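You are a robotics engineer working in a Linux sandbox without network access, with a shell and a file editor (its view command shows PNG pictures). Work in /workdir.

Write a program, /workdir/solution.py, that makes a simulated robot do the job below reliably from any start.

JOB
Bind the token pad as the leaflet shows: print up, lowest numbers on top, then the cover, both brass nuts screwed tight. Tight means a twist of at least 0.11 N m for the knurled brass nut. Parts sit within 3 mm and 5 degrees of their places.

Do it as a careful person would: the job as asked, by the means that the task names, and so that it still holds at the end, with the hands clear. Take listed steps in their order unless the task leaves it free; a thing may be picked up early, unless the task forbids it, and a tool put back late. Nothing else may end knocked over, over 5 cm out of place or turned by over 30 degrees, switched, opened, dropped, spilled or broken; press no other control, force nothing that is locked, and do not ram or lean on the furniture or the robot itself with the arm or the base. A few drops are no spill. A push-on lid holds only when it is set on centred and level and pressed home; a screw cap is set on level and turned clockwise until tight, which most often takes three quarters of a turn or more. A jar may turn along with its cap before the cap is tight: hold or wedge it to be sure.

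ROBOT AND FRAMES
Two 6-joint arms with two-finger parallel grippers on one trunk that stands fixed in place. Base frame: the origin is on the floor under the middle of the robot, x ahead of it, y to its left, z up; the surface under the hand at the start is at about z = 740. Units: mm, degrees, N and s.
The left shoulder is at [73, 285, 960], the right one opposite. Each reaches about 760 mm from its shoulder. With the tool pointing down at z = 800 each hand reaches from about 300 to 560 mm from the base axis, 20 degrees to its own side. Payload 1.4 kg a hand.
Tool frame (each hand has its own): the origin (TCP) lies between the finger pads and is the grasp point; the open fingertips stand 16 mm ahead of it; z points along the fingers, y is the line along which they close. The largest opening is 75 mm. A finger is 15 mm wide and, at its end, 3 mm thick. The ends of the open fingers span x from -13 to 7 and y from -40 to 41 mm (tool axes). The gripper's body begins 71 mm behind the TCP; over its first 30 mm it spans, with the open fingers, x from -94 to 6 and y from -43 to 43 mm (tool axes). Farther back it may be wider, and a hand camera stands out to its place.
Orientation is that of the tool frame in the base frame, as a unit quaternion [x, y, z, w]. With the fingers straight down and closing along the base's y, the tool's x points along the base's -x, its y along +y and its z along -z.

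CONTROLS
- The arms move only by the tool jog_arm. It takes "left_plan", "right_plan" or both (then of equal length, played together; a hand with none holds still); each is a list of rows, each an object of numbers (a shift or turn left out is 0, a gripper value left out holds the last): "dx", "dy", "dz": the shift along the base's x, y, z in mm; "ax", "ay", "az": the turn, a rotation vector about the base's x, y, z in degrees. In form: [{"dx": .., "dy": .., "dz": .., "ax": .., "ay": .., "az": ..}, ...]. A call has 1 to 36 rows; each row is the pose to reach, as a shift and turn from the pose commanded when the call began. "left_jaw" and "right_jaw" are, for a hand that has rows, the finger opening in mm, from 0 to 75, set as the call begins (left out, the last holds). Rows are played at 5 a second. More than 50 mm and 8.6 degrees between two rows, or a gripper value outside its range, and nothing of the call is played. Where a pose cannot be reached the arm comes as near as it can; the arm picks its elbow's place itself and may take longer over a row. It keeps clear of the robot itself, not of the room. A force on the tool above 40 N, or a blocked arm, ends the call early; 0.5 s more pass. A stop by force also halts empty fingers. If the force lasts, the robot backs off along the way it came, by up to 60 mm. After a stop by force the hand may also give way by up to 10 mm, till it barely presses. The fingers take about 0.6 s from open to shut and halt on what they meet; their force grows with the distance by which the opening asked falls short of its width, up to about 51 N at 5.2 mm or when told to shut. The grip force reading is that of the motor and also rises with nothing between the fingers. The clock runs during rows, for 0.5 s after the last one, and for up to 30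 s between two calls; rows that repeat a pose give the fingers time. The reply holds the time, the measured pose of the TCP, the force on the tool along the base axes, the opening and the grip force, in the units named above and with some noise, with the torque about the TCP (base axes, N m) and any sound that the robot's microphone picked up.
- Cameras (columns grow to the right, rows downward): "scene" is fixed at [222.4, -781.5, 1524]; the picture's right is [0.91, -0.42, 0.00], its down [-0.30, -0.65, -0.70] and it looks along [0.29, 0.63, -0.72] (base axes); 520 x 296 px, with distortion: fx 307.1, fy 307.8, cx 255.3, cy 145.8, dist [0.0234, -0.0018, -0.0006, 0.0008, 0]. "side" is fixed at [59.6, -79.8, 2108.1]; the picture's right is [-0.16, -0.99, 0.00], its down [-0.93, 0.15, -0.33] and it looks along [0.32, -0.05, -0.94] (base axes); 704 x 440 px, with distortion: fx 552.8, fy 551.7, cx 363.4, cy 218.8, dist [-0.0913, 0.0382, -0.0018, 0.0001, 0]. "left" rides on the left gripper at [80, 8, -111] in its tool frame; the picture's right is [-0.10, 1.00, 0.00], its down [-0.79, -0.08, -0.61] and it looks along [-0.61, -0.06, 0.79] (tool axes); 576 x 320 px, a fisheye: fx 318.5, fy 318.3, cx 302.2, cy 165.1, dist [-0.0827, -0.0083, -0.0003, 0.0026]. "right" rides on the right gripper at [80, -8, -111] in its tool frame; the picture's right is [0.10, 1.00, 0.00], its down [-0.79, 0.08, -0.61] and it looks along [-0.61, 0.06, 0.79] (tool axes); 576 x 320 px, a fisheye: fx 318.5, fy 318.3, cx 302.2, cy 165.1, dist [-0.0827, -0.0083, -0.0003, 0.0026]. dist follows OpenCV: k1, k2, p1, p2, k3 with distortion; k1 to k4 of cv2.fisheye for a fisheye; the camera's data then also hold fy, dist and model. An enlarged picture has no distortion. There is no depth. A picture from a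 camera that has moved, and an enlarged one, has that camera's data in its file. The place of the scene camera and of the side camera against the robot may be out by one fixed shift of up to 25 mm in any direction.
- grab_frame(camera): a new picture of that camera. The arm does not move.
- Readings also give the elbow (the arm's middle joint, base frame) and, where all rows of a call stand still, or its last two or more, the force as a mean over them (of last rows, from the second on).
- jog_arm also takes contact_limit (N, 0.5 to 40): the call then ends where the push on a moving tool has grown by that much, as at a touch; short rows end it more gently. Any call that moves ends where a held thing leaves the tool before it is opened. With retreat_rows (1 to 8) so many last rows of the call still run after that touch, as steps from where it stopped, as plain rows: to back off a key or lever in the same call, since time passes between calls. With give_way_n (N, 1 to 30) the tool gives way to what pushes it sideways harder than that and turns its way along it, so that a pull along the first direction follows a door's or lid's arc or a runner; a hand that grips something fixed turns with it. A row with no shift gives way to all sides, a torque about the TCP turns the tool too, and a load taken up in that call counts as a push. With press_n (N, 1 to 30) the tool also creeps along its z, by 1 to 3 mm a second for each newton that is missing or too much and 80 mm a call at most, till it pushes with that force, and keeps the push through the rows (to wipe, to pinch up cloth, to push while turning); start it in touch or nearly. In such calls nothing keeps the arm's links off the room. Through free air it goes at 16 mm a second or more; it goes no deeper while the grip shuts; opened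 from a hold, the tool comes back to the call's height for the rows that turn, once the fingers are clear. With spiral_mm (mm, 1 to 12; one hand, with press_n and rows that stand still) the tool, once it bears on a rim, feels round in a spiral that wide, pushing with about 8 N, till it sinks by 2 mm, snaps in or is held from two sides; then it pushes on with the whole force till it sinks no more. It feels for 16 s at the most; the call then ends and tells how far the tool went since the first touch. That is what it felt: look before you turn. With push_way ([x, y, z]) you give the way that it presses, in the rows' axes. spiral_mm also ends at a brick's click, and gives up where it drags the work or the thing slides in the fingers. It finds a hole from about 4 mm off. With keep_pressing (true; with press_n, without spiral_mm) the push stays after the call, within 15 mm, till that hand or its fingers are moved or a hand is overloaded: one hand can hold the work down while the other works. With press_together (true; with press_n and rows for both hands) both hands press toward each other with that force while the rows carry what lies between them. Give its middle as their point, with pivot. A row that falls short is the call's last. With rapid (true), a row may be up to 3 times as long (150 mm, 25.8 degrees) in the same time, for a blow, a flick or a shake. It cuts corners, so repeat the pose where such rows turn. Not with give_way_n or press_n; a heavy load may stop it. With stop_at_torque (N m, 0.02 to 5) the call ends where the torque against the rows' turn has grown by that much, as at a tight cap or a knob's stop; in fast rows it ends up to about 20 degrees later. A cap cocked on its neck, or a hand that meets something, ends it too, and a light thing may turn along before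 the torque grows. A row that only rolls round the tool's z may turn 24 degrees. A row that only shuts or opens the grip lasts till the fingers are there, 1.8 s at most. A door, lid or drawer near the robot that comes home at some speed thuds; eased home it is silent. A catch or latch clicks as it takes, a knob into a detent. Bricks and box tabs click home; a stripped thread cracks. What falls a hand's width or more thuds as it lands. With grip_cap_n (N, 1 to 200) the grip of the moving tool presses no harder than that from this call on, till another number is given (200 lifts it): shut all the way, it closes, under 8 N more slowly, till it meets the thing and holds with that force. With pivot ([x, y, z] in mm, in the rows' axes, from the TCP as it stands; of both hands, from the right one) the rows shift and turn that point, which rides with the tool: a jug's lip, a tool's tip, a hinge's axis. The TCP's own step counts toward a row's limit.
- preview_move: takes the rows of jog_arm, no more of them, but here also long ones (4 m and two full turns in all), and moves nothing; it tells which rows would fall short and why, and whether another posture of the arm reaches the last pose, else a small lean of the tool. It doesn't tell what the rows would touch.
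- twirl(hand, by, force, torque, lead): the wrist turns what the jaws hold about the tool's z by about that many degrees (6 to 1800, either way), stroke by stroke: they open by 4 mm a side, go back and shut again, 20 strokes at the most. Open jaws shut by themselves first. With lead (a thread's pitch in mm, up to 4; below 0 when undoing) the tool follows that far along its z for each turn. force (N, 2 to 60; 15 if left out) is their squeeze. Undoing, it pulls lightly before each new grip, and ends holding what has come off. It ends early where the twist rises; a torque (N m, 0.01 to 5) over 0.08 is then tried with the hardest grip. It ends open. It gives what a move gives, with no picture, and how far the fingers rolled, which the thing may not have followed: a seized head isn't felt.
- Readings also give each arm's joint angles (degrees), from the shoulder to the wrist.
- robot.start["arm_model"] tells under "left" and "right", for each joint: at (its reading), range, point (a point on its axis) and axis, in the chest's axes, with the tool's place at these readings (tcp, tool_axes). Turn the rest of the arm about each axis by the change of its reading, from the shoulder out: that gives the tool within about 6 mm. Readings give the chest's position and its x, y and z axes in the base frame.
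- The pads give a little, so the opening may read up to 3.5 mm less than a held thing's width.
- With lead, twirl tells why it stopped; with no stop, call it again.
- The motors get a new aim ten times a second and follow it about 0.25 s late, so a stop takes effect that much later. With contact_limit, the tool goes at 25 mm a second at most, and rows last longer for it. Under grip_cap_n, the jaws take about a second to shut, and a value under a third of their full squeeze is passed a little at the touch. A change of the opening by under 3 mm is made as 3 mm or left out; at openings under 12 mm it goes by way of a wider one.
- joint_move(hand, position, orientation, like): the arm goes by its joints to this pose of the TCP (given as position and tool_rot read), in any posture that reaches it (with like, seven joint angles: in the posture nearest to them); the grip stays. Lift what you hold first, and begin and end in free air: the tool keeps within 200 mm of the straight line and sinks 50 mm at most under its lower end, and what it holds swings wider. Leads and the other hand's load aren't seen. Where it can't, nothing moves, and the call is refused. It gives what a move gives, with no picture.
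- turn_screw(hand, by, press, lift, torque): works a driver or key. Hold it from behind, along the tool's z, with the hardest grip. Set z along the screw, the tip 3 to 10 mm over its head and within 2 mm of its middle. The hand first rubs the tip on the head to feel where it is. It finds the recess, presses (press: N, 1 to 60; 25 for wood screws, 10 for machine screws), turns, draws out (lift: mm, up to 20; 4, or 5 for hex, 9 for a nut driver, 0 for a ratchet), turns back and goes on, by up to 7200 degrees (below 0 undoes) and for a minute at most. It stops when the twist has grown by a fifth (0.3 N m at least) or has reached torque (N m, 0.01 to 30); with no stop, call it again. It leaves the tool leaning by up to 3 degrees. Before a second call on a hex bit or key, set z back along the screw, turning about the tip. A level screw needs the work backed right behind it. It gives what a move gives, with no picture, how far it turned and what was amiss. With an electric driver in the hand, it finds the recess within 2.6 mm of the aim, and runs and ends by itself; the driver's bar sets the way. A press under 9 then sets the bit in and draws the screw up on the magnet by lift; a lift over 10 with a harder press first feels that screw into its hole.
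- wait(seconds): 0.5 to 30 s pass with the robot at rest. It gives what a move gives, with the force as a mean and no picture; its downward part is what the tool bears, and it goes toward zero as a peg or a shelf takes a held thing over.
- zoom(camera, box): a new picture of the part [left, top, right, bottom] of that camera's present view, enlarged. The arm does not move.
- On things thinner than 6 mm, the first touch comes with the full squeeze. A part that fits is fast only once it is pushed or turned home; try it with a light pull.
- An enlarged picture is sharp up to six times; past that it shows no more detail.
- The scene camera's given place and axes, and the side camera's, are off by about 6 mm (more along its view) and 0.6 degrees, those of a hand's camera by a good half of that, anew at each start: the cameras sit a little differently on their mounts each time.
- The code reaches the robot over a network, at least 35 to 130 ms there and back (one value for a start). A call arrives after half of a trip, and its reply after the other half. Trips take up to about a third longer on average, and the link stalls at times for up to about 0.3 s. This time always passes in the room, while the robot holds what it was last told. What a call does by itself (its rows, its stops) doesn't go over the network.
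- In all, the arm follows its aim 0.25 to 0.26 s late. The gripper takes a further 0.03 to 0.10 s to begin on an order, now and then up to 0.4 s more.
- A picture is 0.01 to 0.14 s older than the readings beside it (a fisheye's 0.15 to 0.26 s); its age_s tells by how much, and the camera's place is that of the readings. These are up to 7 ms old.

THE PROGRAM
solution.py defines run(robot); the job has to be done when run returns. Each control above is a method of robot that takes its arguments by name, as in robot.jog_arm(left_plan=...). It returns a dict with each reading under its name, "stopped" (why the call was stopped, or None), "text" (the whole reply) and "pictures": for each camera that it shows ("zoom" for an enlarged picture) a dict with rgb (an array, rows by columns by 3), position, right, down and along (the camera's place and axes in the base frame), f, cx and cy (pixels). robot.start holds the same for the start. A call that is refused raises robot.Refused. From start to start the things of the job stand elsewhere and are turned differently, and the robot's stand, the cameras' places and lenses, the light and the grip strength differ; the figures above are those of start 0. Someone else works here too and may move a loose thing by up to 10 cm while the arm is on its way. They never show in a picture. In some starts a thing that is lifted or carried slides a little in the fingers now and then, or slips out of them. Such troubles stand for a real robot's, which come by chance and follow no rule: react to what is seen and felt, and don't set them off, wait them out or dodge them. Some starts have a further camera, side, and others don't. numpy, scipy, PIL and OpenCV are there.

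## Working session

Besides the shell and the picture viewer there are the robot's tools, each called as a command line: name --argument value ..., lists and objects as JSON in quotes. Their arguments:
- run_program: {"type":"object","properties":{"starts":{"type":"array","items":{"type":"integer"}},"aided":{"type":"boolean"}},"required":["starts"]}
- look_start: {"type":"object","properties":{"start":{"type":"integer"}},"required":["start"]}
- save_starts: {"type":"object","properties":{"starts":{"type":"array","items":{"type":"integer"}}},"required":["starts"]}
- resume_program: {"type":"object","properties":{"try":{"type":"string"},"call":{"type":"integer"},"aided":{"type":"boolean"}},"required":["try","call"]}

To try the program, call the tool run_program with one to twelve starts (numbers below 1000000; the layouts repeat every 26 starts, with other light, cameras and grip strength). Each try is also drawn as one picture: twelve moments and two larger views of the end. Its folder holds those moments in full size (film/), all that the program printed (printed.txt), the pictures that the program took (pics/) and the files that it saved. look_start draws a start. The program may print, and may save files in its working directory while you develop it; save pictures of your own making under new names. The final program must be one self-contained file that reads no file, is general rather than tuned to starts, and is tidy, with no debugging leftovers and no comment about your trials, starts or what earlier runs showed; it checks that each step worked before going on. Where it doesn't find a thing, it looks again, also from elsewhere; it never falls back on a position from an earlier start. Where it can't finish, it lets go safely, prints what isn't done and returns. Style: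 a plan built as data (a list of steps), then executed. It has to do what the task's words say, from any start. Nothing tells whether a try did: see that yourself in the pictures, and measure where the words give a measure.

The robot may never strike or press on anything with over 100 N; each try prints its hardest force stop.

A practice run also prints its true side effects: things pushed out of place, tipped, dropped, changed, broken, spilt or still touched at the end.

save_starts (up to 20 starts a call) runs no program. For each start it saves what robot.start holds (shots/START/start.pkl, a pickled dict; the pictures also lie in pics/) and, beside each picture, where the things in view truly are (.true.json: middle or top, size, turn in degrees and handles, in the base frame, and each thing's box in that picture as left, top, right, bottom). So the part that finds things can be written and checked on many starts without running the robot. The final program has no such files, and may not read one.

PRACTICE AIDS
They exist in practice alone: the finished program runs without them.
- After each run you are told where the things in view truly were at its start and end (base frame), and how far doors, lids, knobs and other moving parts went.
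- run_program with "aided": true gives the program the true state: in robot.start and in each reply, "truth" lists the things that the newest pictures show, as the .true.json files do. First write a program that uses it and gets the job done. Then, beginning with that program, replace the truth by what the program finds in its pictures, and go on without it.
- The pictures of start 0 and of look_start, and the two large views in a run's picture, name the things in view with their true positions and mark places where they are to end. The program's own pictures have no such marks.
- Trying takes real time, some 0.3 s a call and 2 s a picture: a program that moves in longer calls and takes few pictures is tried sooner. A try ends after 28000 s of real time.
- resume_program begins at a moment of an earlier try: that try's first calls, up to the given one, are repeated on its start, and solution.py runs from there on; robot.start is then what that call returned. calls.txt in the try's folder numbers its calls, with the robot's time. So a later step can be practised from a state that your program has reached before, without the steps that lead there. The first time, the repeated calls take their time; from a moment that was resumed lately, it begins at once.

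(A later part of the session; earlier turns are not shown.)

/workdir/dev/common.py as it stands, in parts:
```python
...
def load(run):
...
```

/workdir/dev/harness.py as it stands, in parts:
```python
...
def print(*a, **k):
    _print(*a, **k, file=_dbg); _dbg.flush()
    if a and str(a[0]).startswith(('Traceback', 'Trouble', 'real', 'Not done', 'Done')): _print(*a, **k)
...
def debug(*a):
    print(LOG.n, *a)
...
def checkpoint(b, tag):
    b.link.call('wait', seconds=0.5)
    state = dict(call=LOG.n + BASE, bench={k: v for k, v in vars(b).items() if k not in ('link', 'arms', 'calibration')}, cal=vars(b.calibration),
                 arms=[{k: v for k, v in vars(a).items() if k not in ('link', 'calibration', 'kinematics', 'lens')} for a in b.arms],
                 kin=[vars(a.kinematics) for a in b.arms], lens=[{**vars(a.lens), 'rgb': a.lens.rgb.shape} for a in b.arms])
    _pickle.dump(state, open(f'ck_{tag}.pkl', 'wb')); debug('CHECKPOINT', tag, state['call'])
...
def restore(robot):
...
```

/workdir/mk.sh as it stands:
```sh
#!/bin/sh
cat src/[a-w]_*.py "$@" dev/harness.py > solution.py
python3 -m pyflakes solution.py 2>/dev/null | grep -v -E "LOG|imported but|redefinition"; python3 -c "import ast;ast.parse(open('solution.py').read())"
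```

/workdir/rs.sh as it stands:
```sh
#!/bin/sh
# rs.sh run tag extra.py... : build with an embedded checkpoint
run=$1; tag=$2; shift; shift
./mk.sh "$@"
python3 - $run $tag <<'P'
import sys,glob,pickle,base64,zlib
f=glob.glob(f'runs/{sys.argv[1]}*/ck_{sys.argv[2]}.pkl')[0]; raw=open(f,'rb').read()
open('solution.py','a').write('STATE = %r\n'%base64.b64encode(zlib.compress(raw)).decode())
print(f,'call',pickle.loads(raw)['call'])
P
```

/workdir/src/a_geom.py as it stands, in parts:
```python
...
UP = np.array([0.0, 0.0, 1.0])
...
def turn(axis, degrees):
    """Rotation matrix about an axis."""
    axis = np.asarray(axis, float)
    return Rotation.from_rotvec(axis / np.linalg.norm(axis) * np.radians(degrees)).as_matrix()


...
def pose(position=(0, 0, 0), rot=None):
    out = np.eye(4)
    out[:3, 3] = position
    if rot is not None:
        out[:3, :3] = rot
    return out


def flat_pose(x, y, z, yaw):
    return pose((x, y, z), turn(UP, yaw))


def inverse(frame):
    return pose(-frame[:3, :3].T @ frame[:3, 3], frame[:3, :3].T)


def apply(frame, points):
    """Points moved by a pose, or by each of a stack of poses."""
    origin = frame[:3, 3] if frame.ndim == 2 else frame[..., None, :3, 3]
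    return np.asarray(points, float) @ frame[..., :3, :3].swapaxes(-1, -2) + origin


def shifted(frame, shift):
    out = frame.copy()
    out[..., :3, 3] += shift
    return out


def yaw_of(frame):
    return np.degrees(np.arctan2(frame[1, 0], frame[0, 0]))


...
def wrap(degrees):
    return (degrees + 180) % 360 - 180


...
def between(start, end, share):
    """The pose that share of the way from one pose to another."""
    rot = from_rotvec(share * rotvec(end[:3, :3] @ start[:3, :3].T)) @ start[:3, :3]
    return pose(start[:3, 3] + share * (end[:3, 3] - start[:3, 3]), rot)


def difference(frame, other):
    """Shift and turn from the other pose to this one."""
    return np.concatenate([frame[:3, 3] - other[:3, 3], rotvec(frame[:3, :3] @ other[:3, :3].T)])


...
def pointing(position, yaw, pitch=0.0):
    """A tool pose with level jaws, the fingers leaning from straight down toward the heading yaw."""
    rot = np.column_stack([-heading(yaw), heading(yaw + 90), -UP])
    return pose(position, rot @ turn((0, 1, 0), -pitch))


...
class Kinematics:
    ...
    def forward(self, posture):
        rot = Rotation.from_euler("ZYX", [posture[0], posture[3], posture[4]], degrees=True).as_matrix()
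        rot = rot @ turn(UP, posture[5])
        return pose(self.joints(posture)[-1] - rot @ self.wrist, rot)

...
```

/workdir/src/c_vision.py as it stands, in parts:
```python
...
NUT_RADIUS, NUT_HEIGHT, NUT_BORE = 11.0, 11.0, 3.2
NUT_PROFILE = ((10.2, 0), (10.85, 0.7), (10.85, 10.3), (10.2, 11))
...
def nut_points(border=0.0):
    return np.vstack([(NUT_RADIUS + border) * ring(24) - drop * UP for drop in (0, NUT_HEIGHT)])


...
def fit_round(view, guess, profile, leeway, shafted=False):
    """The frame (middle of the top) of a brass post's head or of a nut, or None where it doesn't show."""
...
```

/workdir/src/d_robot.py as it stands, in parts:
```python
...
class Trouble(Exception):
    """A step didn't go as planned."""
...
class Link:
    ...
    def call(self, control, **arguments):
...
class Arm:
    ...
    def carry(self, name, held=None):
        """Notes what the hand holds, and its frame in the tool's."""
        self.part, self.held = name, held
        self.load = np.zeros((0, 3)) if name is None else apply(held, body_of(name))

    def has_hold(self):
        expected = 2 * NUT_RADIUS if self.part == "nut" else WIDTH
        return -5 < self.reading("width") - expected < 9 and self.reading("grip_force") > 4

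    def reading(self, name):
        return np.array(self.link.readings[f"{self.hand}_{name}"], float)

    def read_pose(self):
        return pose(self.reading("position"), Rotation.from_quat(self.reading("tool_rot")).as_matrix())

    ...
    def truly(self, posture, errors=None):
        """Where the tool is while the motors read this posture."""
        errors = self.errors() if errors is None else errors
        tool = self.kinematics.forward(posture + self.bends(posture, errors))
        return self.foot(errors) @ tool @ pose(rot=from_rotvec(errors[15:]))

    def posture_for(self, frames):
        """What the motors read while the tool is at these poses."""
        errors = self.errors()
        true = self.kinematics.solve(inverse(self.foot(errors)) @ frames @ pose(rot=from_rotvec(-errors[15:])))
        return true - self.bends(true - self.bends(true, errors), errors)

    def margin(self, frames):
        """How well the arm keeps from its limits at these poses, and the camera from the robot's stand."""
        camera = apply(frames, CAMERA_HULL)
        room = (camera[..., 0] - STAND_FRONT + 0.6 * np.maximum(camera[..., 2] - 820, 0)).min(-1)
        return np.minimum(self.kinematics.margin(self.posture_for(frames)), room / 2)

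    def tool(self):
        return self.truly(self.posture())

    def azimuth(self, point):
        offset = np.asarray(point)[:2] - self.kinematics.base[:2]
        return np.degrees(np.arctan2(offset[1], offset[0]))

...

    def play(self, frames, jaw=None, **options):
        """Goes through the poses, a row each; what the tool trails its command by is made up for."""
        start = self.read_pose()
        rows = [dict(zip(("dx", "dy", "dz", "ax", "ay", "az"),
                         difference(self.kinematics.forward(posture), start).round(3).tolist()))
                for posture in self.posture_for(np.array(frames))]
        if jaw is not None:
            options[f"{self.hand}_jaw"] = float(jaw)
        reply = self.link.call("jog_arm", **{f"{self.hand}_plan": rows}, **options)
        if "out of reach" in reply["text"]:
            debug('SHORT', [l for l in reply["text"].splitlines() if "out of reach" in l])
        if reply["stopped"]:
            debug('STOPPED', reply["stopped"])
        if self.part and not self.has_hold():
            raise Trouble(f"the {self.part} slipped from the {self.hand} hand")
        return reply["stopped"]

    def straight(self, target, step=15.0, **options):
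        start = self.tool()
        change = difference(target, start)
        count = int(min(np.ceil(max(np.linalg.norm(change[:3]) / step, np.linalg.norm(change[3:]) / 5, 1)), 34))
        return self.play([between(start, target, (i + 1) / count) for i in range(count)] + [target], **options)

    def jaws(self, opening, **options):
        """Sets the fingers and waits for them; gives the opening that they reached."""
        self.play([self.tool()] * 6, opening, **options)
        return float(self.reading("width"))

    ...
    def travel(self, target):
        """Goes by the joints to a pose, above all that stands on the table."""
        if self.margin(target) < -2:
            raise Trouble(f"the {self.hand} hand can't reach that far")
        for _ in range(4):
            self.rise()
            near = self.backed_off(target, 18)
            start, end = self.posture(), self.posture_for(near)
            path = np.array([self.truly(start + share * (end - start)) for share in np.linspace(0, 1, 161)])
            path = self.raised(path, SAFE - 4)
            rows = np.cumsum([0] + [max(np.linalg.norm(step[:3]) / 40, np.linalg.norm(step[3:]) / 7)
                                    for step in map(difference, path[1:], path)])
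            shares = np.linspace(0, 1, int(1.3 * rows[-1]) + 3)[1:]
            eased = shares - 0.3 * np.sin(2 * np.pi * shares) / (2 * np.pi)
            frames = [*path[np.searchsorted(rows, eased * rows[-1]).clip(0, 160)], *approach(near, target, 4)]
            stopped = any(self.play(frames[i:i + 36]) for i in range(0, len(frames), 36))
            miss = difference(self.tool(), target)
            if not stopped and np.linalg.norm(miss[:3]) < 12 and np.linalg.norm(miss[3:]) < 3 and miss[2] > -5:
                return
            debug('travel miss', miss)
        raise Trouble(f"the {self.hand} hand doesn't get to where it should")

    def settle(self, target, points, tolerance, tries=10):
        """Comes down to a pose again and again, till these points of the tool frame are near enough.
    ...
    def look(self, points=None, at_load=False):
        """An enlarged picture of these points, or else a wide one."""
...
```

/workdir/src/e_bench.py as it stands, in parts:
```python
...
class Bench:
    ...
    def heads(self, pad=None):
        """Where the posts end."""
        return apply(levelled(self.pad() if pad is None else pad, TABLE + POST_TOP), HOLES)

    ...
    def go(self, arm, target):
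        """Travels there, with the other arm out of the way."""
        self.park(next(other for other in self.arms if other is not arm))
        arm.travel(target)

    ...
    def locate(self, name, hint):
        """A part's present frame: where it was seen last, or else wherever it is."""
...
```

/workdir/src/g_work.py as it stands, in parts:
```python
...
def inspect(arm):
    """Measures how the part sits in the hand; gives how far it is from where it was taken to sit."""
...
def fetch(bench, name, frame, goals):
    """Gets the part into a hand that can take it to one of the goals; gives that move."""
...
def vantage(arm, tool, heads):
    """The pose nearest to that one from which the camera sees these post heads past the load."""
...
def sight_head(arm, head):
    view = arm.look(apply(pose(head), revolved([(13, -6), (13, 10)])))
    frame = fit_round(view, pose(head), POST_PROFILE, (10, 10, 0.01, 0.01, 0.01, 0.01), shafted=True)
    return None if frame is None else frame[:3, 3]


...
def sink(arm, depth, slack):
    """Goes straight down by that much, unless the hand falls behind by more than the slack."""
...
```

```bash
cd /workdir && cut -c1-420 runs/023_start4/dbg.txt | head -120
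```

```text
0 nuts [array([462.9, 394.1, 751. ]), array([455.69, -74.88, 751.  ])] [[ 359.8   -99.06  795.  ]
 [ 293.81 -179.44  795.  ]]
4 round [455.74 392.6  751.  ] tilt 0.0 score 0.88 found 0.92 err 0.13
4 TRUTH loc {'name': 'red pad cover', 'centre': [315.0, -134.0, 785.0], 'size': [150.0, 54.0, 3.0], 'yaw': -129.0, 'tilt': 0, 'foot_top_z': [784.0, 787.0]}
4 TRUTH loc {'name': 'knurled brass nut', 'centre': [457.0, 386.0, 745.0], 'size': [22.0, 22.0, 11.0], 'yaw': 126.0, 'tilt': 0, 'foot_top_z': [740.0, 751.0]}
4 TRUTH loc {'name': 'knurled brass nut', 'centre': [457.0, -80.0, 745.0], 'size': [22.0, 22.0, 11.0], 'yaw': -7.0, 'tilt': 0, 'foot_top_z': [740.0, 751.0]}
4 move nut True left 39 grip [0.  0.  7.5] 280 0 to [359.8  -99.06 806.  ] -80
7 round [455.89 393.15 751.  ] tilt 0.0 score 0.8 found 0.85 err 0.16
10 round [455.65 393.84 751.  ] tilt 0.0 score 0.87 found 0.93 err 0.191
11 settle True [-1.45  1.09 -1.08]
12 settle False [-0.17  0.99 -0.09]
13 settle False [ 0.61 -0.01 -0.1 ]
14 at grasp [-0.14 -0.65  0.71  0.06 -0.06 -0.08] [-1.4 -0.1  1.3]
15 shut [-0.42 -0.46 -1.37  0.15 -0.13 -0.24] 20.0 16.5
19 round [452.79 393.76 828.4 ] tilt 0.57 score 0.9 found 0.61 err 0.071
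19 inhand [-0.32 -0.29 -0.    0.   -0.    0.  ]
19 TRUTH held {'name': 'red pad cover', 'centre': [315.0, -134.0, 785.0], 'size': [150.0, 54.0, 3.0], 'yaw': -129.0, 'tilt': 0, 'foot_top_z': [784.0, 787.0]}
19 TRUTH held {'name': 'knurled brass nut', 'centre': [454.0, 386.0, 823.0], 'size': [22.0, 22.0, 11.0], 'yaw': 121.0, 'tilt': 1, 'foot_top_z': [817.0, 828.0]}
19 TRUTH held {'name': 'knurled brass nut', 'centre': [457.0, -80.0, 745.0], 'size': [22.0, 22.0, 11.0], 'yaw': -7.0, 'tilt': 0, 'foot_top_z': [740.0, 751.0]}
19 held [-0.1  -0.18  6.14] [0.14 0.12 6.14] 20.0
20 CHECKPOINT nutheld 402
23 round [ 350.15 -110.11  828.92] tilt 0.48 score 0.83 found 0.65 err 0.047
23 inhand [-0.34 -0.35 -0.    0.   -0.    0.  ]
23 TRUTH vantage {'name': 'red pad cover', 'centre': [315.0, -134.0, 785.0], 'size': [150.0, 54.0, 3.0], 'yaw': -129.0, 'tilt': 0, 'foot_top_z': [784.0, 787.0]}
23 TRUTH vantage {'name': 'knurled brass nut', 'centre': [352.0, -116.0, 824.0], 'size': [22.0, 22.0, 11.0], 'yaw': 42.0, 'tilt': 1, 'foot_top_z': [819.0, 830.0]}
23 TRUTH vantage {'name': 'knurled brass nut', 'centre': [457.0, -80.0, 745.0], 'size': [22.0, 22.0, 11.0], 'yaw': -7.0, 'tilt': 0, 'foot_top_z': [740.0, 751.0]}
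24 round [360.25 -98.55 795.  ] tilt 0.0 score 0.91 found 1.0 err 0.047
24 head [360.25 -98.55 795.  ] [359.8  -99.06 795.  ]
25 [[ 359.8   -99.06  795.  ]
 [ 293.81 -179.44  795.  ]]
26 settle True [0.26 0.34 1.37]
28 round [361.02 -98.12 811.47] tilt 0.41 score 0.83 found 0.71 err 0.057
28 inhand [-0.    0.51 -0.   -0.   -0.    0.  ]
28 TRUTH settled {'name': 'red pad cover', 'centre': [315.0, -134.0, 785.0], 'size': [150.0, 54.0, 3.0], 'yaw': -129.0, 'tilt': 0, 'foot_top_z': [784.0, 787.0]}
28 TRUTH settled {'name': 'knurled brass nut', 'centre': [362.0, -104.0, 806.0], 'size': [22.0, 22.0, 11.0], 'yaw': 42.0, 'tilt': 0, 'foot_top_z': [801.0, 812.0]}
28 TRUTH settled {'name': 'knurled brass nut', 'centre': [457.0, -80.0, 745.0], 'size': [22.0, 22.0, 11.0], 'yaw': -7.0, 'tilt': 0, 'foot_top_z': [740.0, 751.0]}
29 CHECKPOINT nutover 411
30 sink 6.0 [ 0.84  0.15 -4.3 ] [-0.4  0.3  0.3]
31 sink 3.7 [-0.55  0.03 -4.02] [ 0.8 -1.1  1.2]
33 round [361.05 -98.16 803.04] tilt 0.26 score 0.76 found 0.62 err 0.075
33 inhand [ 0.29 -0.2  -0.    0.   -0.    0.  ]
33 TRUTH sunk {'name': 'red pad cover', 'centre': [316.0, -135.0, 785.0], 'size': [150.0, 54.0, 3.0], 'yaw': -128.0, 'tilt': 0, 'foot_top_z': [784.0, 787.0]}
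33 TRUTH sunk {'name': 'knurled brass nut', 'centre': [362.0, -104.0, 798.0], 'size': [22.0, 22.0, 11.0], 'yaw': 42.0, 'tilt': 0, 'foot_top_z': [793.0, 804.0]}
33 TRUTH sunk {'name': 'knurled brass nut', 'centre': [457.0, -80.0, 745.0], 'size': [22.0, 22.0, 11.0], 'yaw': -7.0, 'tilt': 0, 'foot_top_z': [740.0, 751.0]}
33 [[  0.18   0.98  -0.   361.05]
 [ -0.98   0.18   0.   -98.16]
 [  0.     0.     1.   803.04]
 [  0.     0.     0.     1.  ]]
34 CHECKPOINT nutdown 416
35 time: 639.0
left_position: [359.3, -95.1, 809.3]
left_tool_rot: [0.978, 0.206, -0.022, 0.002]
left_wrist_force: [0.1, -1.7, 1.3]
left_mean force: [0.65, -1.04, 1.29]
left_moment: [0.07, 0.15, 0.03]
left_width: 20.0
left_grip_force: 16.5
left_joint angles: [57.1, 57.6, 0.0, 57.7, 65.4, 87.6, -99.1]
left_elbow: [191.9, 96.2, 1100.9]
right_position: [373.0, -419.7, 1005.7]
right_tool_rot: [0.136, 0.968, -0.058, 0.204]
right_wrist_force: [2.3, -0.2, 0.6]
right_mean force: [1.54, 0.13, 0.54]
right_moment: [-0.02, 0.04, -0.04]
right_width: 75.1
right_grip_force: 0.1
right_joint angles: [-19.5, 0.9, 0.0, 98.6, 56.1, 91.8, -3.9]
right_elbow: [82.9, -307.9, 1223.9]
chest position: [0.0, 0.0, 960.0]
chest axes: [[1.0, 0.0, 0.0], [0.0, 1.0, 0.0], [0.0, 0.0, 1.0]]
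fingers rolled: 0.0
strokes: 0
stopped: the arm has no room for the strokes
35 [360.89 -98.11 809.17]
37 TRUTH twirled {'name': 'red pad cover', 'centre': [316.0, -135.0, 785.0], 'size': [150.0, 54.0, 3.0], 'yaw': -128.0, 'tilt': 0, 'foot_top_z': [784.0, 787.0]}
37 TRUTH twirled {'name': 'knurled brass nut', 'centre': [362.0, -104.0, 798.0], 'size': [22.0, 22.0, 11.0], 'yaw': 42.0, 'tilt': 0, 'foot_top_z': [793.0, 804.0]}
37 TRUTH twirled {'name': 'knurled brass nut', 'centre': [457.0, -80.0, 745.0], 'size': [22.0, 22.0, 11.0], 'yaw': -7.0, 'tilt': 0, 'foot_top_z': [740.0, 751.0]}
38 time: 642.1
left_position: [359.3, -95.1, 809.3]
left_tool_rot: [0.978, 0.206, -0.022, 0.002]
left_wrist_force: [1.2, -1.5, 0.8]
left_mean force: [0.62, -0.99, 0.88]
left_moment: [0.02, 0.08, -0.02]
left_width: 20.0
left_grip_force: 16.7
left_joint angles: [57.1, 57.6, 0.0, 57.7, 65.4, 87.6, -99.1]
left_elbow: [191.9, 96.2, 1100.9]
right_position: [373.0, -419.7, 1005.7]
right_tool_rot: [0.136, 0.968, -0.058, 0.204]
right_wrist_force: [1.6, 0.4, 0.8]
right_mean force: [1.61, -0.22, 0.48]
right_moment: [0.01, 0.04, -0.03]
right_width: 75.1
right_grip_force: 0.1
right_joint angles: [-19.5, 0.9, 0.0, 98.6, 56.1, 91.8, -3.9]
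right_elbow: [82.9, -307.9, 1223.9]
chest position: [0.0, 0.0, 960.0]
chest axes: [[1.0, 0.0, 0.0], [0.0, 1.0, 0.0], [0.0, 0.0, 1.0]]
fingers rolled: 0.0
strokes: 0
stopped: the arm has no room for the strokes
38 [360.89 -98.11 809.17]
40 TRUTH twirled {'name': 'red pad cover', 'centre': [316.0, -135.0, 785.0], 'size': [150.0, 54.0, 3.0], 'yaw': -128.0, 'tilt': 0, 'foot_top_z': [784.0, 787.0]}
40 TRUTH twirled {'name': 'knurled brass nut', 'centre': [362.0, -104.0, 798.0], 'size': [22.0, 22.0, 11.0], 'yaw': 42.0, 'tilt': 0, 'foot_top_z': [793.0, 804.0]}
40 TRUTH twirled {'name': 'knurled brass nut', 'centre': [457.0, -80.0, 745.0], 'size': [22.0, 22.0, 11.0], 'yaw': -7.0, 'tilt': 0, 'foot_top_z': [740.0, 751.0]}
41 time: 645.3
left_position: [359.3, -95.1, 809.2]
left_tool_rot: [0.978, 0.206, -0.022, 0.002]
left_wrist_force: [1.3, -1.0, 1.0]
left_mean force: [0.44, -1.05, 1.35]
left_moment: [0.08, 0.06, 0.02]
left_width: 20.0
left_grip_force: 16.7
left_joint angles: [57.1, 57.6, 0.0, 57.7, 65.4, 87.6, -99.1]
left_elbow: [191.9, 96.2, 1100.9]
right_position: [373.0, -419.7, 1005.7]
right_tool_rot: [0.136, 0.968, -0.058, 0.204]
right_wrist_force: [1.9, 0.6, 0.7]
right_mean force: [1.57, -0.09, 0.66]
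right_moment: [-0.02, -0.02, -0.04]
```

View /workdir/runs/023_start4/film.png

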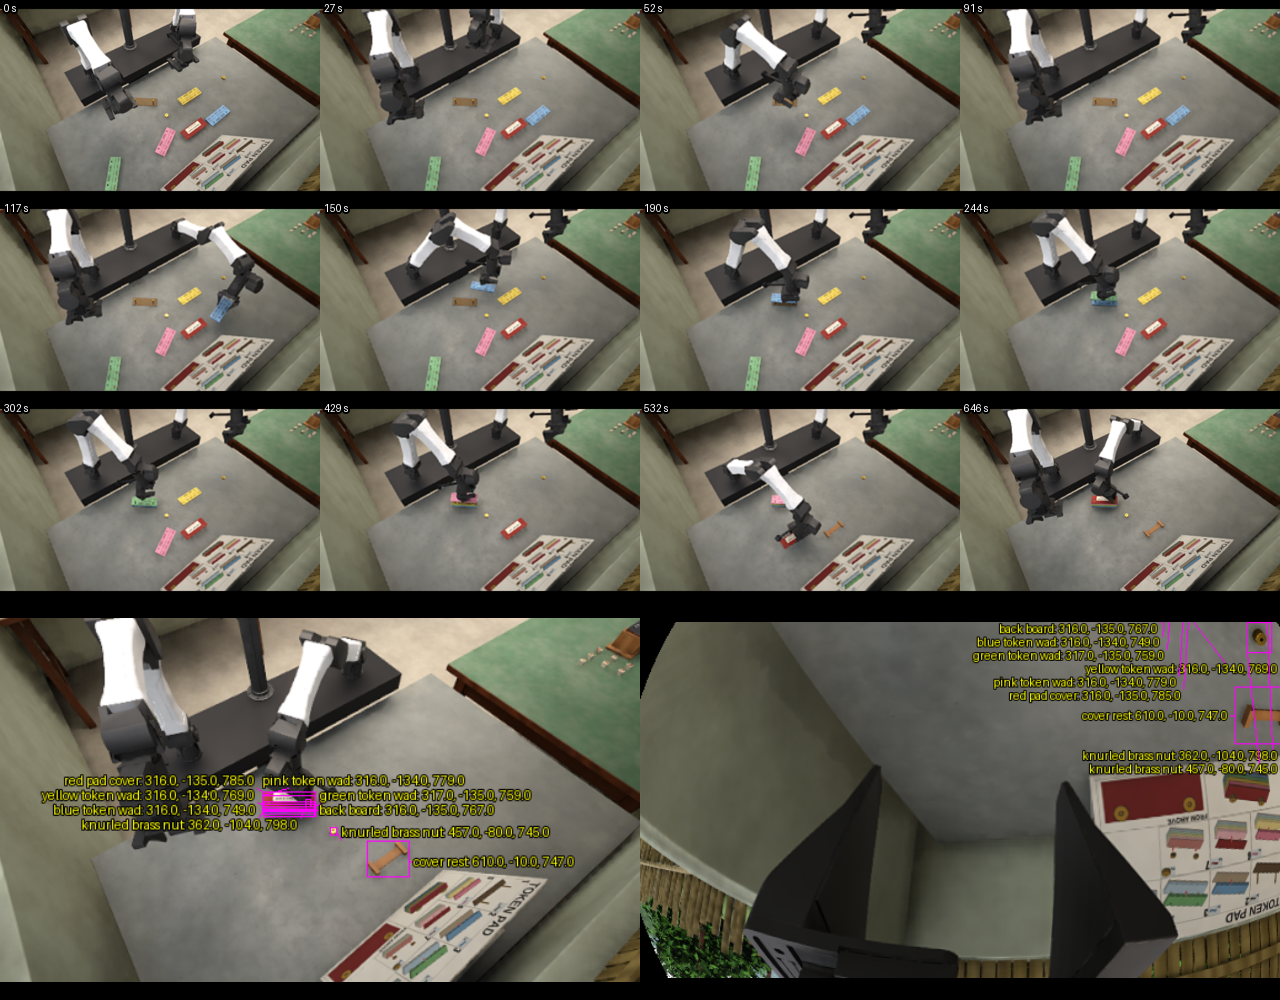

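```bash
cd /workdir && python3 - <<'E'
import pickle,glob
s=pickle.load(open(glob.glob('shots/0/start.pkl')[0],'rb'))
print(s['arm_model']['left']['range'], s['arm_model']['left']['at'])
E
cat > dev/n1.py <<'E'

def truth(tag):
    t = LOG.log[-1][2].get('truth')
    debug('TRUTH', tag, [(th['name'][:8], th['centre'], th['yaw'], th['tilt']) for th in t or [] if 'nut' in str(th.get('name')) or 'cover' in str(th.get('name'))])
def brief(r):
    return [l for l in r['text'].splitlines() if not l.startswith(('left_','right_','chest'))]

def run(robot):
    b = restore(robot); arm=[a for a in b.arms if a.part][0]
    head = b.heads()[0]
    end = pointing(head, arm.azimuth(head)) @ arm.held
    end = pose(head + NUT_HEIGHT*UP, turn(UP, yaw_of(end)))
    over = shifted(end, 18*UP)
    b.go(arm, vantage(arm, over @ inverse(arm.held), head[None]))
    inspect(arm); truth('vantage')
    seen = sight_head(arm, head); debug('head', seen, head)
    end = pose(seen + NUT_HEIGHT*UP, end[:3,:3])
    arm.settle(shifted(end, 4*UP) @ inverse(arm.held), arm.held[:3,3][None], 0.5)
    inspect(arm); truth('settled')
    checkpoint(b, 'nutover')
    sink(arm, 14, 6)
    inspect(arm); truth('sunk'); debug((arm.tool() @ arm.held)[:3,3], arm.reading('joint angles'))
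    checkpoint(b, 'nutdown')
    for i in range(4):
        r = b.link.call('twirl', hand=arm.hand, by=720, force=15, torque=0.15, lead=1)
        debug(brief(r)); debug(arm.tool()[:3,3], arm.reading('joint angles'), arm.reading('width'), arm.reading('wrist_force'), arm.reading('moment'))
        arm.look(apply(end, nut_points(20)), at_load=True); truth('twirled')
E
./rs.sh 023_start4 nutheld dev/n1.py
```

```text
[[-148.0, 173.0], [-88.0, 118.0], [0.0, 0.0], [2.0, 175.0], [-88.0, 88.0], [2.0, 178.0], [-118.0, 118.0]] [47.57, 23.89, 0.0, 81.41, 74.62, 90.28, 47.31]
runs/023_start4/ck_nutheld.pkl call 402
```

resume_program --try "023_start4" --call 402 --aided true

```text
start 4: the program ran to its end; ended at 625 s after 5 calls; force stops 0; side effects: vr pad nut0 is still touched; picture: runs/024_start4/film.png
truly, at the start (base frame, mm): back board middle [306.0, -128.0, 767.0], turned -129.0 degrees; blue token wad middle [628.0, 156.0, 745.0], turned -88.0 degrees; green token wad middle [553.0, -471.0, 745.0], turned 143.0 degrees; yellow token wad middle [435.0, 115.0, 745.0], turned 90.0 degrees; pink token wad middle [576.0, -175.0, 745.0], turned 118.0 degrees; red pad cover middle [610.0, -10.0, 755.0], turned -90.0 degrees; knurled brass nut middle [457.0, 386.0, 745.0], turned 126.0 degrees; knurled brass nut middle [457.0, -80.0, 745.0], turned -7.0 degrees
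truly, at the end (base frame, mm): back board middle [315.0, -134.0, 767.0], turned -129.0 degrees; blue token wad middle [315.0, -134.0, 749.0], turned -130.0 degrees; green token wad middle [315.0, -134.0, 759.0], turned -129.0 degrees; yellow token wad middle [315.0, -134.0, 769.0], turned -129.0 degrees; pink token wad middle [316.0, -134.0, 779.0], turned -129.0 degrees; red pad cover middle [315.0, -134.0, 785.0], turned -129.0 degrees; knurled brass nut middle [334.0, -55.0, 826.0], turned 149.0 degrees; knurled brass nut middle [457.0, -80.0, 745.0], turned -7.0 degrees; cover rest middle [610.0, -10.0, 747.0], turned -90.0 degrees
Traceback (most recent call last):
  File "solution.py", line 1447, in run
    _run(L)
    ~~~~^^^
  File "solution.py", line 1408, in run
    arm.settle(shifted(end, 4*UP) @ inverse(arm.held), arm.held[:3,3][None], 0.5)
    ~~~~~~~~~~^^^^^^^^^^^^^^^^^^^^^^^^^^^^^^^^^^^^^^^^^^^^^^^^^^^^^^^^^^^^^^^^^^^
  File "solution.py", line 804, in settle
    self.play(frames + approach(above, aim, 7))
    ~~~~~~~~~^^^^^^^^^^^^^^^^^^^^^^^^^^^^^^^^^^
  File "solution.py", line 740, in play
    reply = self.link.call("jog_arm", **{f"{self.hand}_plan": rows}, **options)
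  File "solution.py", line 644, in call
    raise Trouble(f"{control} was refused: {refusal}") from None
<run_path>.Trouble: jog_arm was refused: row 2 steps farther than a row can; nothing moved

real 8 calls 5
```

```bash
cd /workdir && cut -c1-300 runs/024_start4/dbg.txt | head -12; sed -n 395,430p runs/024_start4/calls.txt | cut -c1-200
```

```text
3 round [331.46 -49.39 830.66] tilt 0.35 score 0.86 found 0.71 err 0.061
3 inhand [-0.32 -0.57 -0.   -0.    0.   -0.  ]
3 TRUTH vantage [('red pad ', [315.0, -134.0, 785.0], -129.0, 0), ('knurled ', [334.0, -55.0, 826.0], 149.0, 0), ('knurled ', [457.0, -80.0, 745.0], -7.0, 0), ('cover re', [610.0, -10.0, 747.0], -90.0, 0)]
4 round [358.56 -98.04 795.  ] tilt 0.0 score 0.75 found 0.6 err 0.051
4 head [358.56 -98.04 795.  ] [359.8  -99.06 795.  ]
REFUSED 5 jog_arm row 2 steps farther than a row can; nothing moved
Traceback (most recent call last):
  File "solution.py", line 1447, in run
    _run(L)
    ~~~~^^^
  File "solution.py", line 1408, in run
    arm.settle(shifted(end, 4*UP) @ inverse(arm.held), arm.held[:3,3][None], 0.5)
395 605.7 s jog_arm
396 607.0 s jog_arm
397 612.6 s jog_arm
398 614.1 s jog_arm
399 615.9 s jog_arm
400 616.9 s wait
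401 617.0 s zoom
402 618.0 s wait
403 623.4 s jog_arm
404 624.4 s wait
405 624.4 s zoom
406 624.5 s zoom
```

```bash
cd /workdir && python3 - <<'E'
p='src/d_robot.py'; s=open(p).read()
old=s[s.index('    def play(self'):s.index('    def straight(self')]
new='''    def play(self, frames, jaw=None, **options):
        """Goes through the poses, a row each; what the tool trails its command by is made up for."""
        path = [self.tool()]
        for frame in frames:
            last, step = path[-1], difference(frame, path[-1])
            count = int(max(np.linalg.norm(step[:3]) / 46, np.linalg.norm(step[3:]) / 8)) + 1
            path += [between(last, frame, (i + 1) / count) for i in range(count)]
        if jaw is not None:
            options[f"{self.hand}_jaw"] = float(jaw)
        for first in range(1, len(path), 36):
            start = self.read_pose()
            rows = [dict(zip(("dx", "dy", "dz", "ax", "ay", "az"),
                             difference(self.kinematics.forward(posture), start).round(3).tolist()))
                    for posture in self.posture_for(np.array(path[first:first + 36]))]
            reply = self.link.call("jog_arm", **{f"{self.hand}_plan": rows}, **options)
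            if "out of reach" in reply["text"]:
                debug('SHORT', [l for l in reply["text"].splitlines() if "out of reach" in l])
            if self.part and not self.has_hold():
                raise Trouble(f"the {self.part} slipped from the {self.hand} hand")
            if reply["stopped"]:
                debug('STOPPED', reply["stopped"])
                return reply["stopped"]
        return None

'''
s=s.replace(old,new)
s=s.replace('stopped = any(self.play(frames[i:i + 36]) for i in range(0, len(frames), 36))','stopped = self.play(frames)')
open(p,'w').write(s)
E
./rs.sh 023_start4 nutheld dev/n1.py
```

```text
runs/023_start4/ck_nutheld.pkl call 402
```

resume_program --try "023_start4" --call 402 --aided true

```text
start 4: the program ran to its end; ended at 625 s after 5 calls; force stops 0; side effects: vr pad nut0 is still touched; picture: runs/025_start4/film.png
truly, at the start (base frame, mm): back board middle [306.0, -128.0, 767.0], turned -129.0 degrees; blue token wad middle [628.0, 156.0, 745.0], turned -88.0 degrees; green token wad middle [553.0, -471.0, 745.0], turned 143.0 degrees; yellow token wad middle [435.0, 115.0, 745.0], turned 90.0 degrees; pink token wad middle [576.0, -175.0, 745.0], turned 118.0 degrees; red pad cover middle [610.0, -10.0, 755.0], turned -90.0 degrees; knurled brass nut middle [457.0, 386.0, 745.0], turned 126.0 degrees; knurled brass nut middle [457.0, -80.0, 745.0], turned -7.0 degrees
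truly, at the end (base frame, mm): back board middle [315.0, -134.0, 767.0], turned -129.0 degrees; blue token wad middle [315.0, -134.0, 749.0], turned -130.0 degrees; green token wad middle [315.0, -134.0, 759.0], turned -129.0 degrees; yellow token wad middle [315.0, -134.0, 769.0], turned -129.0 degrees; pink token wad middle [316.0, -134.0, 779.0], turned -129.0 degrees; red pad cover middle [315.0, -134.0, 785.0], turned -129.0 degrees; knurled brass nut middle [334.0, -55.0, 826.0], turned 149.0 degrees; knurled brass nut middle [457.0, -80.0, 745.0], turned -7.0 degrees; cover rest middle [610.0, -10.0, 747.0], turned -90.0 degrees
Traceback (most recent call last):
  File "solution.py", line 1454, in run
    _run(L)
    ~~~~^^^
  File "solution.py", line 1415, in run
    arm.settle(shifted(end, 4*UP) @ inverse(arm.held), arm.held[:3,3][None], 0.5)
    ~~~~~~~~~~^^^^^^^^^^^^^^^^^^^^^^^^^^^^^^^^^^^^^^^^^^^^^^^^^^^^^^^^^^^^^^^^^^^
  File "solution.py", line 811, in settle
    self.play(frames + approach(above, aim, 7))
    ~~~~~~~~~^^^^^^^^^^^^^^^^^^^^^^^^^^^^^^^^^^
  File "solution.py", line 746, in play
    reply = self.link.call("jog_arm", **{f"{self.hand}_plan": rows}, **options)
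  File "solution.py", line 644, in call
    raise Trouble(f"{control} was refused: {refusal}") from None
<run_path>.Trouble: jog_arm was refused: row 2 steps farther than a row can; nothing moved

real 8 calls 5
```

```bash
cd /workdir && cut -c1-330 runs/025_start4/dbg.txt | head -60
```

```text
3 round [331.45 -49.37 830.66] tilt 0.35 score 0.86 found 0.69 err 0.055
3 inhand [-0.32 -0.55 -0.   -0.    0.   -0.  ]
3 TRUTH vantage [('red pad ', [315.0, -134.0, 785.0], -129.0, 0), ('knurled ', [334.0, -55.0, 826.0], 149.0, 0), ('knurled ', [457.0, -80.0, 745.0], -7.0, 0), ('cover re', [610.0, -10.0, 747.0], -90.0, 0)]
4 round [358.55 -98.07 795.  ] tilt 0.0 score 0.75 found 0.6 err 0.049
4 head [358.55 -98.07 795.  ] [359.8  -99.06 795.  ]
REFUSED 5 jog_arm row 2 steps farther than a row can; nothing moved
Traceback (most recent call last):
  File "solution.py", line 1454, in run
    _run(L)
    ~~~~^^^
  File "solution.py", line 1415, in run
    arm.settle(shifted(end, 4*UP) @ inverse(arm.held), arm.held[:3,3][None], 0.5)
    ~~~~~~~~~~^^^^^^^^^^^^^^^^^^^^^^^^^^^^^^^^^^^^^^^^^^^^^^^^^^^^^^^^^^^^^^^^^^^
  File "solution.py", line 811, in settle
    self.play(frames + approach(above, aim, 7))
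    ~~~~~~~~~^^^^^^^^^^^^^^^^^^^^^^^^^^^^^^^^^^
  File "solution.py", line 746, in play
    reply = self.link.call("jog_arm", **{f"{self.hand}_plan": rows}, **options)
  File "solution.py", line 644, in call
    raise Trouble(f"{control} was refused: {refusal}") from None
<run_path>.Trouble: jog_arm was refused: row 2 steps farther than a row can; nothing moved

real 8 calls 5
```

```bash
cd /workdir && python3 - <<'E'
import pickle
L=pickle.load(open('runs/025_start4/log.pkl','rb'))
for r in L[-1][1]['left_plan'][:8]: print(r)
print(L[-3][2]['left_joint angles'], L[-3][2]['left_position'])
E
```

```text
{'dx': 10.997, 'dy': -19.485, 'dz': 2.529, 'ax': 0.124, 'ay': 0.009, 'az': 0.032}
{'dx': -8.145, 'dy': -0.259, 'dz': 84.158, 'ax': 0.314, 'ay': 0.07, 'az': 0.064}
{'dx': -42.105, 'dy': 41.274, 'dz': 140.857, 'ax': 0.464, 'ay': 0.143, 'az': 0.079}
{'dx': -0.868, 'dy': -8.365, 'dz': 75.159, 'ax': 0.068, 'ay': 0.416, 'az': 0.138}
{'dx': -3.537, 'dy': -0.749, 'dz': 73.317, 'ax': -0.232, 'ay': 0.764, 'az': 0.197}
{'dx': -18.994, 'dy': 23.136, 'dz': 106.828, 'ax': -0.505, 'ay': 1.135, 'az': 0.257}
{'dx': -34.423, 'dy': 46.967, 'dz': 140.399, 'ax': -0.781, 'ay': 1.505, 'az': 0.317}
{'dx': -34.423, 'dy': 46.967, 'dz': 140.399, 'ax': -0.781, 'ay': 1.505, 'az': 0.317}Traceback (most recent call last):
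  File "<stdin>", line 4, in <module>
KeyError: 'left_joint angles'
```

```bash
cd /workdir && python3 - <<'E'
p='src/d_robot.py'; s=open(p).read()
old=s[s.index('            rows = [dict(zip(("dx"'):s.index('            reply = self.link.call("jog_arm"')]
new='''            rows = [dict(zip(("dx", "dy", "dz", "ax", "ay", "az"), difference(self.as_read(frame), start).round(3).tolist()))
                    for frame in path[first:first + 36]]
'''
s=s.replace(old,new)
s=s.replace('''    def margin(self, frames):
        """How well''','''    def as_read(self, frame):
        """The pose that the readings give while the tool is at this one."""
        posture = self.posture_for(frame)
        return shifted(self.kinematics.forward(posture), frame[:3, 3] - self.truly(posture)[:3, 3])

    def margin(self, frames):
        """How well''')
open(p,'w').write(s)
import pickle
k=pickle.load(open('runs/023_start4/ck_nutheld.pkl','rb'))['kin']
print(k)
E
```

```text
[{'base': array([ 60., 300., 960.]), 'shoulder': np.float64(19.972981750354645), 'upper': np.float64(263.9892043247223), 'fore': np.float64(252.32156071172355), 'link': np.float64(73.94480714701798), 'wrist': array([-4.39985197e+01,  1.62156117e-02, -1.66339808e+02])}, {'base': array([  60., -300.,  960.]), 'shoulder': np.float64(20.00399960007998), 'upper': np.float64(264.0507716330327), 'fore': np.float64(252.1905232160796), 'link': np.float64(74.05539967748425), 'wrist': array([-4.40560640e+01,  3.31782943e-02, -1.66300763e+02])}]
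```

```bash
cd /workdir && cat > dev/n1.py <<'E'

def truth(tag):
    t = LOG.log[-1][2].get('truth')
    debug('TRUTH', tag, [(th['name'][:8], th['centre'], th['yaw'], th['tilt']) for th in t or [] if 'nut' in str(th.get('name')) or 'pad cover' in str(th.get('name'))])
def brief(r):
    return [l for l in r['text'].splitlines() if not l.startswith(('left_','right_','chest'))]

def run(robot):
    b = restore(robot)
    head = b.heads()[0]
    frame = b.locate('nut', b.nuts[1]); truth('loc')
    goals = np.array([flat_pose(*(head + NUT_HEIGHT*UP), yaw) for yaw in range(0,360,20)])
    move = fetch(b, 'nut', frame, goals); arm = move.arm; truth('held')
    checkpoint(b, 'nutheld')
    end = pointing(head, arm.azimuth(head)) @ arm.held
    end = pose(head + NUT_HEIGHT*UP, turn(UP, yaw_of(end)))
    over = shifted(end, 18*UP)
    b.go(arm, vantage(arm, over @ inverse(arm.held), head[None]))
    inspect(arm); truth('vantage')
    seen = sight_head(arm, head); debug('head', seen, head)
    end = pose(seen + NUT_HEIGHT*UP, end[:3,:3])
    arm.settle(shifted(end, 4*UP) @ inverse(arm.held), arm.held[:3,3][None], 0.5)
    inspect(arm); truth('settled')
    checkpoint(b, 'nutover')
    sink(arm, 14, 6)
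    inspect(arm); truth('sunk'); debug((arm.tool() @ arm.held)[:3,3], arm.reading('joint angles'))
    checkpoint(b, 'nutdown')
    for i in range(4):
        r = b.link.call('twirl', hand=arm.hand, by=720, force=15, torque=0.15, lead=1)
        debug(brief(r)); debug(arm.tool()[:3,3], arm.reading('joint angles'), arm.reading('width'), arm.reading('wrist_force'), arm.reading('moment'))
        arm.look(apply(end, nut_points(20)), at_load=True); truth('twirled')
E
./rs.sh 020_start4 cover dev/n1.py
```

```text
runs/020_start4/ck_cover.pkl call 382
```

resume_program --try "020_start4" --call 382 --aided true

```text
start 4: the program ran to its end; ended at 711 s after 45 calls; force stops 0; side effects: vr pad cover is still touched; picture: runs/026_start4/film.png
truly, at the start (base frame, mm): back board middle [306.0, -128.0, 767.0], turned -129.0 degrees; blue token wad middle [628.0, 156.0, 745.0], turned -88.0 degrees; green token wad middle [553.0, -471.0, 745.0], turned 143.0 degrees; yellow token wad middle [435.0, 115.0, 745.0], turned 90.0 degrees; pink token wad middle [576.0, -175.0, 745.0], turned 118.0 degrees; red pad cover middle [610.0, -10.0, 755.0], turned -90.0 degrees; knurled brass nut middle [457.0, 386.0, 745.0], turned 126.0 degrees; knurled brass nut middle [457.0, -80.0, 745.0], turned -7.0 degrees
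truly, at the end (base frame, mm): back board middle [321.0, -124.0, 767.0], turned -122.0 degrees; blue token wad middle [321.0, -124.0, 749.0], turned -123.0 degrees; green token wad middle [320.0, -125.0, 759.0], turned -122.0 degrees; yellow token wad middle [320.0, -125.0, 769.0], turned -122.0 degrees; pink token wad middle [321.0, -125.0, 779.0], turned -123.0 degrees; red pad cover middle [321.0, -125.0, 785.0], turned -122.0 degrees; knurled brass nut middle [457.0, 386.0, 745.0], turned 126.0 degrees; knurled brass nut middle [363.0, -90.0, 798.0], turned -144.0 degrees; cover rest middle [610.0, -10.0, 747.0], turned -90.0 degrees
real 205 calls 45
```

```bash
cd /workdir && cut -c1-330 runs/026_start4/dbg.txt | head -60
```

```text
3 round [455.23 -73.77 751.  ] tilt 0.0 score 0.86 found 0.96 err 0.109
3 TRUTH loc [('red pad ', [315.0, -134.0, 785.0], -129.0, 0), ('knurled ', [457.0, 386.0, 745.0], 126.0, 0), ('knurled ', [457.0, -80.0, 745.0], -7.0, 0)]
3 move nut True right 0 grip [0.  0.  7.5] 80 0 to [359.8  -99.06 806.  ] -120
6 round [455.49 -74.1  751.  ] tilt 0.0 score 0.81 found 0.72 err 0.097
9 round [455.08 -73.44 751.  ] tilt 0.0 score 0.87 found 0.93 err 0.254
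10 at grasp [ 1.93 -0.46 -1.   -0.04  0.2   0.24] [-1.3 -0.2  0.8]
11 shut [ 2.12 -0.76 -3.39  0.04  0.28 -0.01] 21.1 15.6
15 round [454.9  -74.61 829.17] tilt 0.53 score 0.9 found 0.74 err 0.127
15 inhand [ 2.08 -0.1   0.01  0.   -0.   -0.  ]
15 TRUTH held [('red pad ', [315.0, -134.0, 785.0], -129.0, 0), ('knurled ', [457.0, 386.0, 745.0], 126.0, 0), ('knurled ', [458.0, -81.0, 823.0], -6.0, 1)]
16 CHECKPOINT nutheld 398
19 round [370.68 -87.58 833.24] tilt 0.68 score 0.79 found 0.67 err 0.102
19 TRUTH vantage [('red pad ', [315.0, -134.0, 785.0], -129.0, 0), ('knurled ', [457.0, 386.0, 745.0], 126.0, 0), ('knurled ', [372.0, -94.0, 828.0], -52.0, 0)]
20 round [359.32 -98.37 795.  ] tilt 0.0 score 0.89 found 1.0 err 0.037
20 head [359.32 -98.37 795.  ] [359.8  -99.06 795.  ]
21 settle True [ 0.94 -0.16 -1.73]
22 settle True [-0.56 -0.98  0.09]
23 settle True [ 0.46  0.45 -0.48]
24 settle False [0.36 0.36 0.93]
26 round [359.67 -98.51 810.93] tilt 0.19 score 0.69 found 0.62 err 0.107
26 TRUTH settled [('red pad ', [315.0, -134.0, 785.0], -129.0, 0), ('knurled ', [457.0, 386.0, 745.0], 126.0, 0), ('knurled ', [362.0, -105.0, 805.0], -52.0, 0)]
27 CHECKPOINT nutover 409
28 sink 6.0 [-1.1   0.01 -7.02] [ 0.8 -0.2  1. ]
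29 sink 6.0 [ 0.4  -0.19 -0.4 ] [-1.   0.4  2.2]
30 sink 6.0 [ 0.3 -0.3 -0.7] [-0.5 -0.5  6.2]
32 round [359.05 -98.51 802.8 ] tilt 0.19 score 0.69 found 0.57 err 0.103
32 TRUTH sunk [('red pad ', [315.0, -135.0, 785.0], -129.0, 0), ('knurled ', [457.0, 386.0, 745.0], 126.0, 0), ('knurled ', [361.0, -105.0, 798.0], -52.0, 0)]
32 [359.26 -98.47 802.81] [34.4 36.5  0.  96.2 44.9 90.4 -3.8]
33 CHECKPOINT nutdown 415
34 ['time: 696.2', 'fingers rolled: 102.0', 'strokes: 4']
34 [368.84 -97.53 801.69] [ 27.   25.7   0.  116.1  34.9  88.7 117.3] 75.1 [2.1 0.5 1.6] [-0.03  0.03  0.03]
36 TRUTH twirled [('red pad ', [316.0, -126.0, 785.0], -122.0, 0), ('knurled ', [457.0, 386.0, 745.0], 126.0, 0), ('knurled ', [359.0, -91.0, 798.0], -139.0, 0)]
37 ['time: 703.9', 'fingers rolled: 0.0', 'strokes: 0', 'stopped: the jaws are shut, and hold nothing']
37 [ 359.97 -101.06  801.51] [ 26.9  25.6   0.  116.2  37.1  88.  117.3] 0.0 [-0.3 -0.7  1.5] [-0.03  0.1   0.06]
39 TRUTH twirled [('red pad ', [321.0, -125.0, 785.0], -122.0, 0), ('knurled ', [457.0, 386.0, 745.0], 126.0, 0), ('knurled ', [363.0, -90.0, 798.0], -144.0, 0)]
40 ['time: 707.0', 'fingers rolled: 0.0', 'strokes: 0', 'stopped: the jaws are shut, and hold nothing']
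40 [ 360.27 -101.34  801.61] [ 26.8  25.6   0.  116.2  37.   88.  117.3] 0.0 [ 0.2 -1.   2.8] [-0.01  0.11  0.03]
42 TRUTH twirled [('red pad ', [321.0, -125.0, 785.0], -122.0, 0), ('knurled ', [457.0, 386.0, 745.0], 126.0, 0), ('knurled ', [363.0, -90.0, 798.0], -144.0, 0)]
43 ['time: 710.2', 'fingers rolled: 0.0', 'strokes: 0', 'stopped: the jaws are shut, and hold nothing']
43 [ 360.36 -101.25  801.6 ] [ 26.8  25.6   0.  116.2  37.   88.  117.3] 0.0 [ 0.8 -0.5  1.4] [-0.04  0.07  0.02]
45 TRUTH twirled [('red pad ', [321.0, -125.0, 785.0], -122.0, 0), ('knurled ', [457.0, 386.0, 745.0], 126.0, 0), ('knurled ', [363.0, -90.0, 798.0], -144.0, 0)]
real 205 calls 45
```

```bash
cd /workdir && cat > dev/nc.py <<'E'

def truth(tag):
    t = LOG.log[-1][2].get('truth')
    debug('TRUTH', tag, [(th['name'][:8], th['centre'], th['yaw'], th['tilt']) for th in t or [] if ('nut' in str(th.get('name')) and th['centre'][2]>760) or 'pad cover' in str(th.get('name'))])
def brief(r):
    return [l for l in r['text'].splitlines() if not l.startswith(('left_','right_','chest'))]
E
cat > dev/n2.py <<'E'
def run(robot):
    b = restore(robot); arm=[a for a in b.arms if a.part][0]
    nut = arm.tool() @ arm.held; az = arm.azimuth(nut[:3,3])
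    arm.carry(None)
    for k in range(14):
        tool = arm.tool(); y0 = yaw_of(tool) + 180; span = wrap(y0 - az) + 95
        n = int(span/7.5)+1
        frames = [pointing(tool[:3,3], y0 - span*(i+1)/n) for i in range(n)]
        st = arm.play(frames + frames[-1:]*2, press_n=4, stop_at_torque=0.15)
        debug('stroke', k, round(span), st, brief(b.link.readings), arm.tool()[:3,3]-tool[:3,3], 'roll', arm.reading('joint angles')[-1], arm.reading('wrist_force'), arm.reading('moment'), arm.reading('width'))
        if st: break
        arm.jaws(40)
        top = pointing((*arm.tool()[:2,3], nut[2,3]+10+8), az-95)
        frames = [top, top]+[pointing(top[:3,3], az-95+190*(i+1)/25) for i in range(25)]
        arm.play(frames + frames[-1:]*2)
        view = arm.look(apply(nut, nut_points(14)), at_load=True); truth('open')
        seen = fit_round(view, pose(nut[:3,3]), NUT_PROFILE, (10,10,0.05,0.05,0.05,0.05))
        nut = pose(seen[:3,3] - 0.5*UP)
        target = pointing(nut[:3,3] + 10*UP, az+95)
        arm.settle(target, [[0,0,12]], 0.8, 4)
        arm.jaws(0, grip_cap_n=20)
        debug('shut', difference(arm.tool(), target)[:3], arm.reading('width'))
    view = arm.look(apply(nut, nut_points(14)), at_load=True); truth('end')
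    checkpoint(b,'seated')
E
./rs.sh 026_start4 nutdown dev/nc.py dev/n2.py
```

```text
runs/026_start4/ck_nutdown.pkl call 415
```

resume_program --try "026_start4" --call 415 --aided true

```text
start 4: the program ran to its end; ended at 1010 s after 112 calls; force stops 0; side effects: vr pad nut1 is still touched; picture: runs/027_start4/film.png
truly, at the start (base frame, mm): back board middle [306.0, -128.0, 767.0], turned -129.0 degrees; blue token wad middle [628.0, 156.0, 745.0], turned -88.0 degrees; green token wad middle [553.0, -471.0, 745.0], turned 143.0 degrees; yellow token wad middle [435.0, 115.0, 745.0], turned 90.0 degrees; pink token wad middle [576.0, -175.0, 745.0], turned 118.0 degrees; red pad cover middle [610.0, -10.0, 755.0], turned -90.0 degrees; knurled brass nut middle [457.0, 386.0, 745.0], turned 126.0 degrees; knurled brass nut middle [457.0, -80.0, 745.0], turned -7.0 degrees
truly, at the end (base frame, mm): back board middle [314.0, -133.0, 767.0], turned -129.0 degrees; blue token wad middle [315.0, -132.0, 749.0], turned -129.0 degrees; green token wad middle [314.0, -132.0, 759.0], turned -129.0 degrees; yellow token wad middle [314.0, -132.0, 769.0], turned -129.0 degrees; pink token wad middle [314.0, -133.0, 779.0], turned -129.0 degrees; red pad cover middle [314.0, -133.0, 785.0], turned -129.0 degrees; knurled brass nut middle [457.0, 386.0, 745.0], turned 126.0 degrees; knurled brass nut middle [360.0, -103.0, 792.0], turned -52.0 degrees; cover rest middle [610.0, -10.0, 747.0], turned -90.0 degrees
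real 505 calls 112
```

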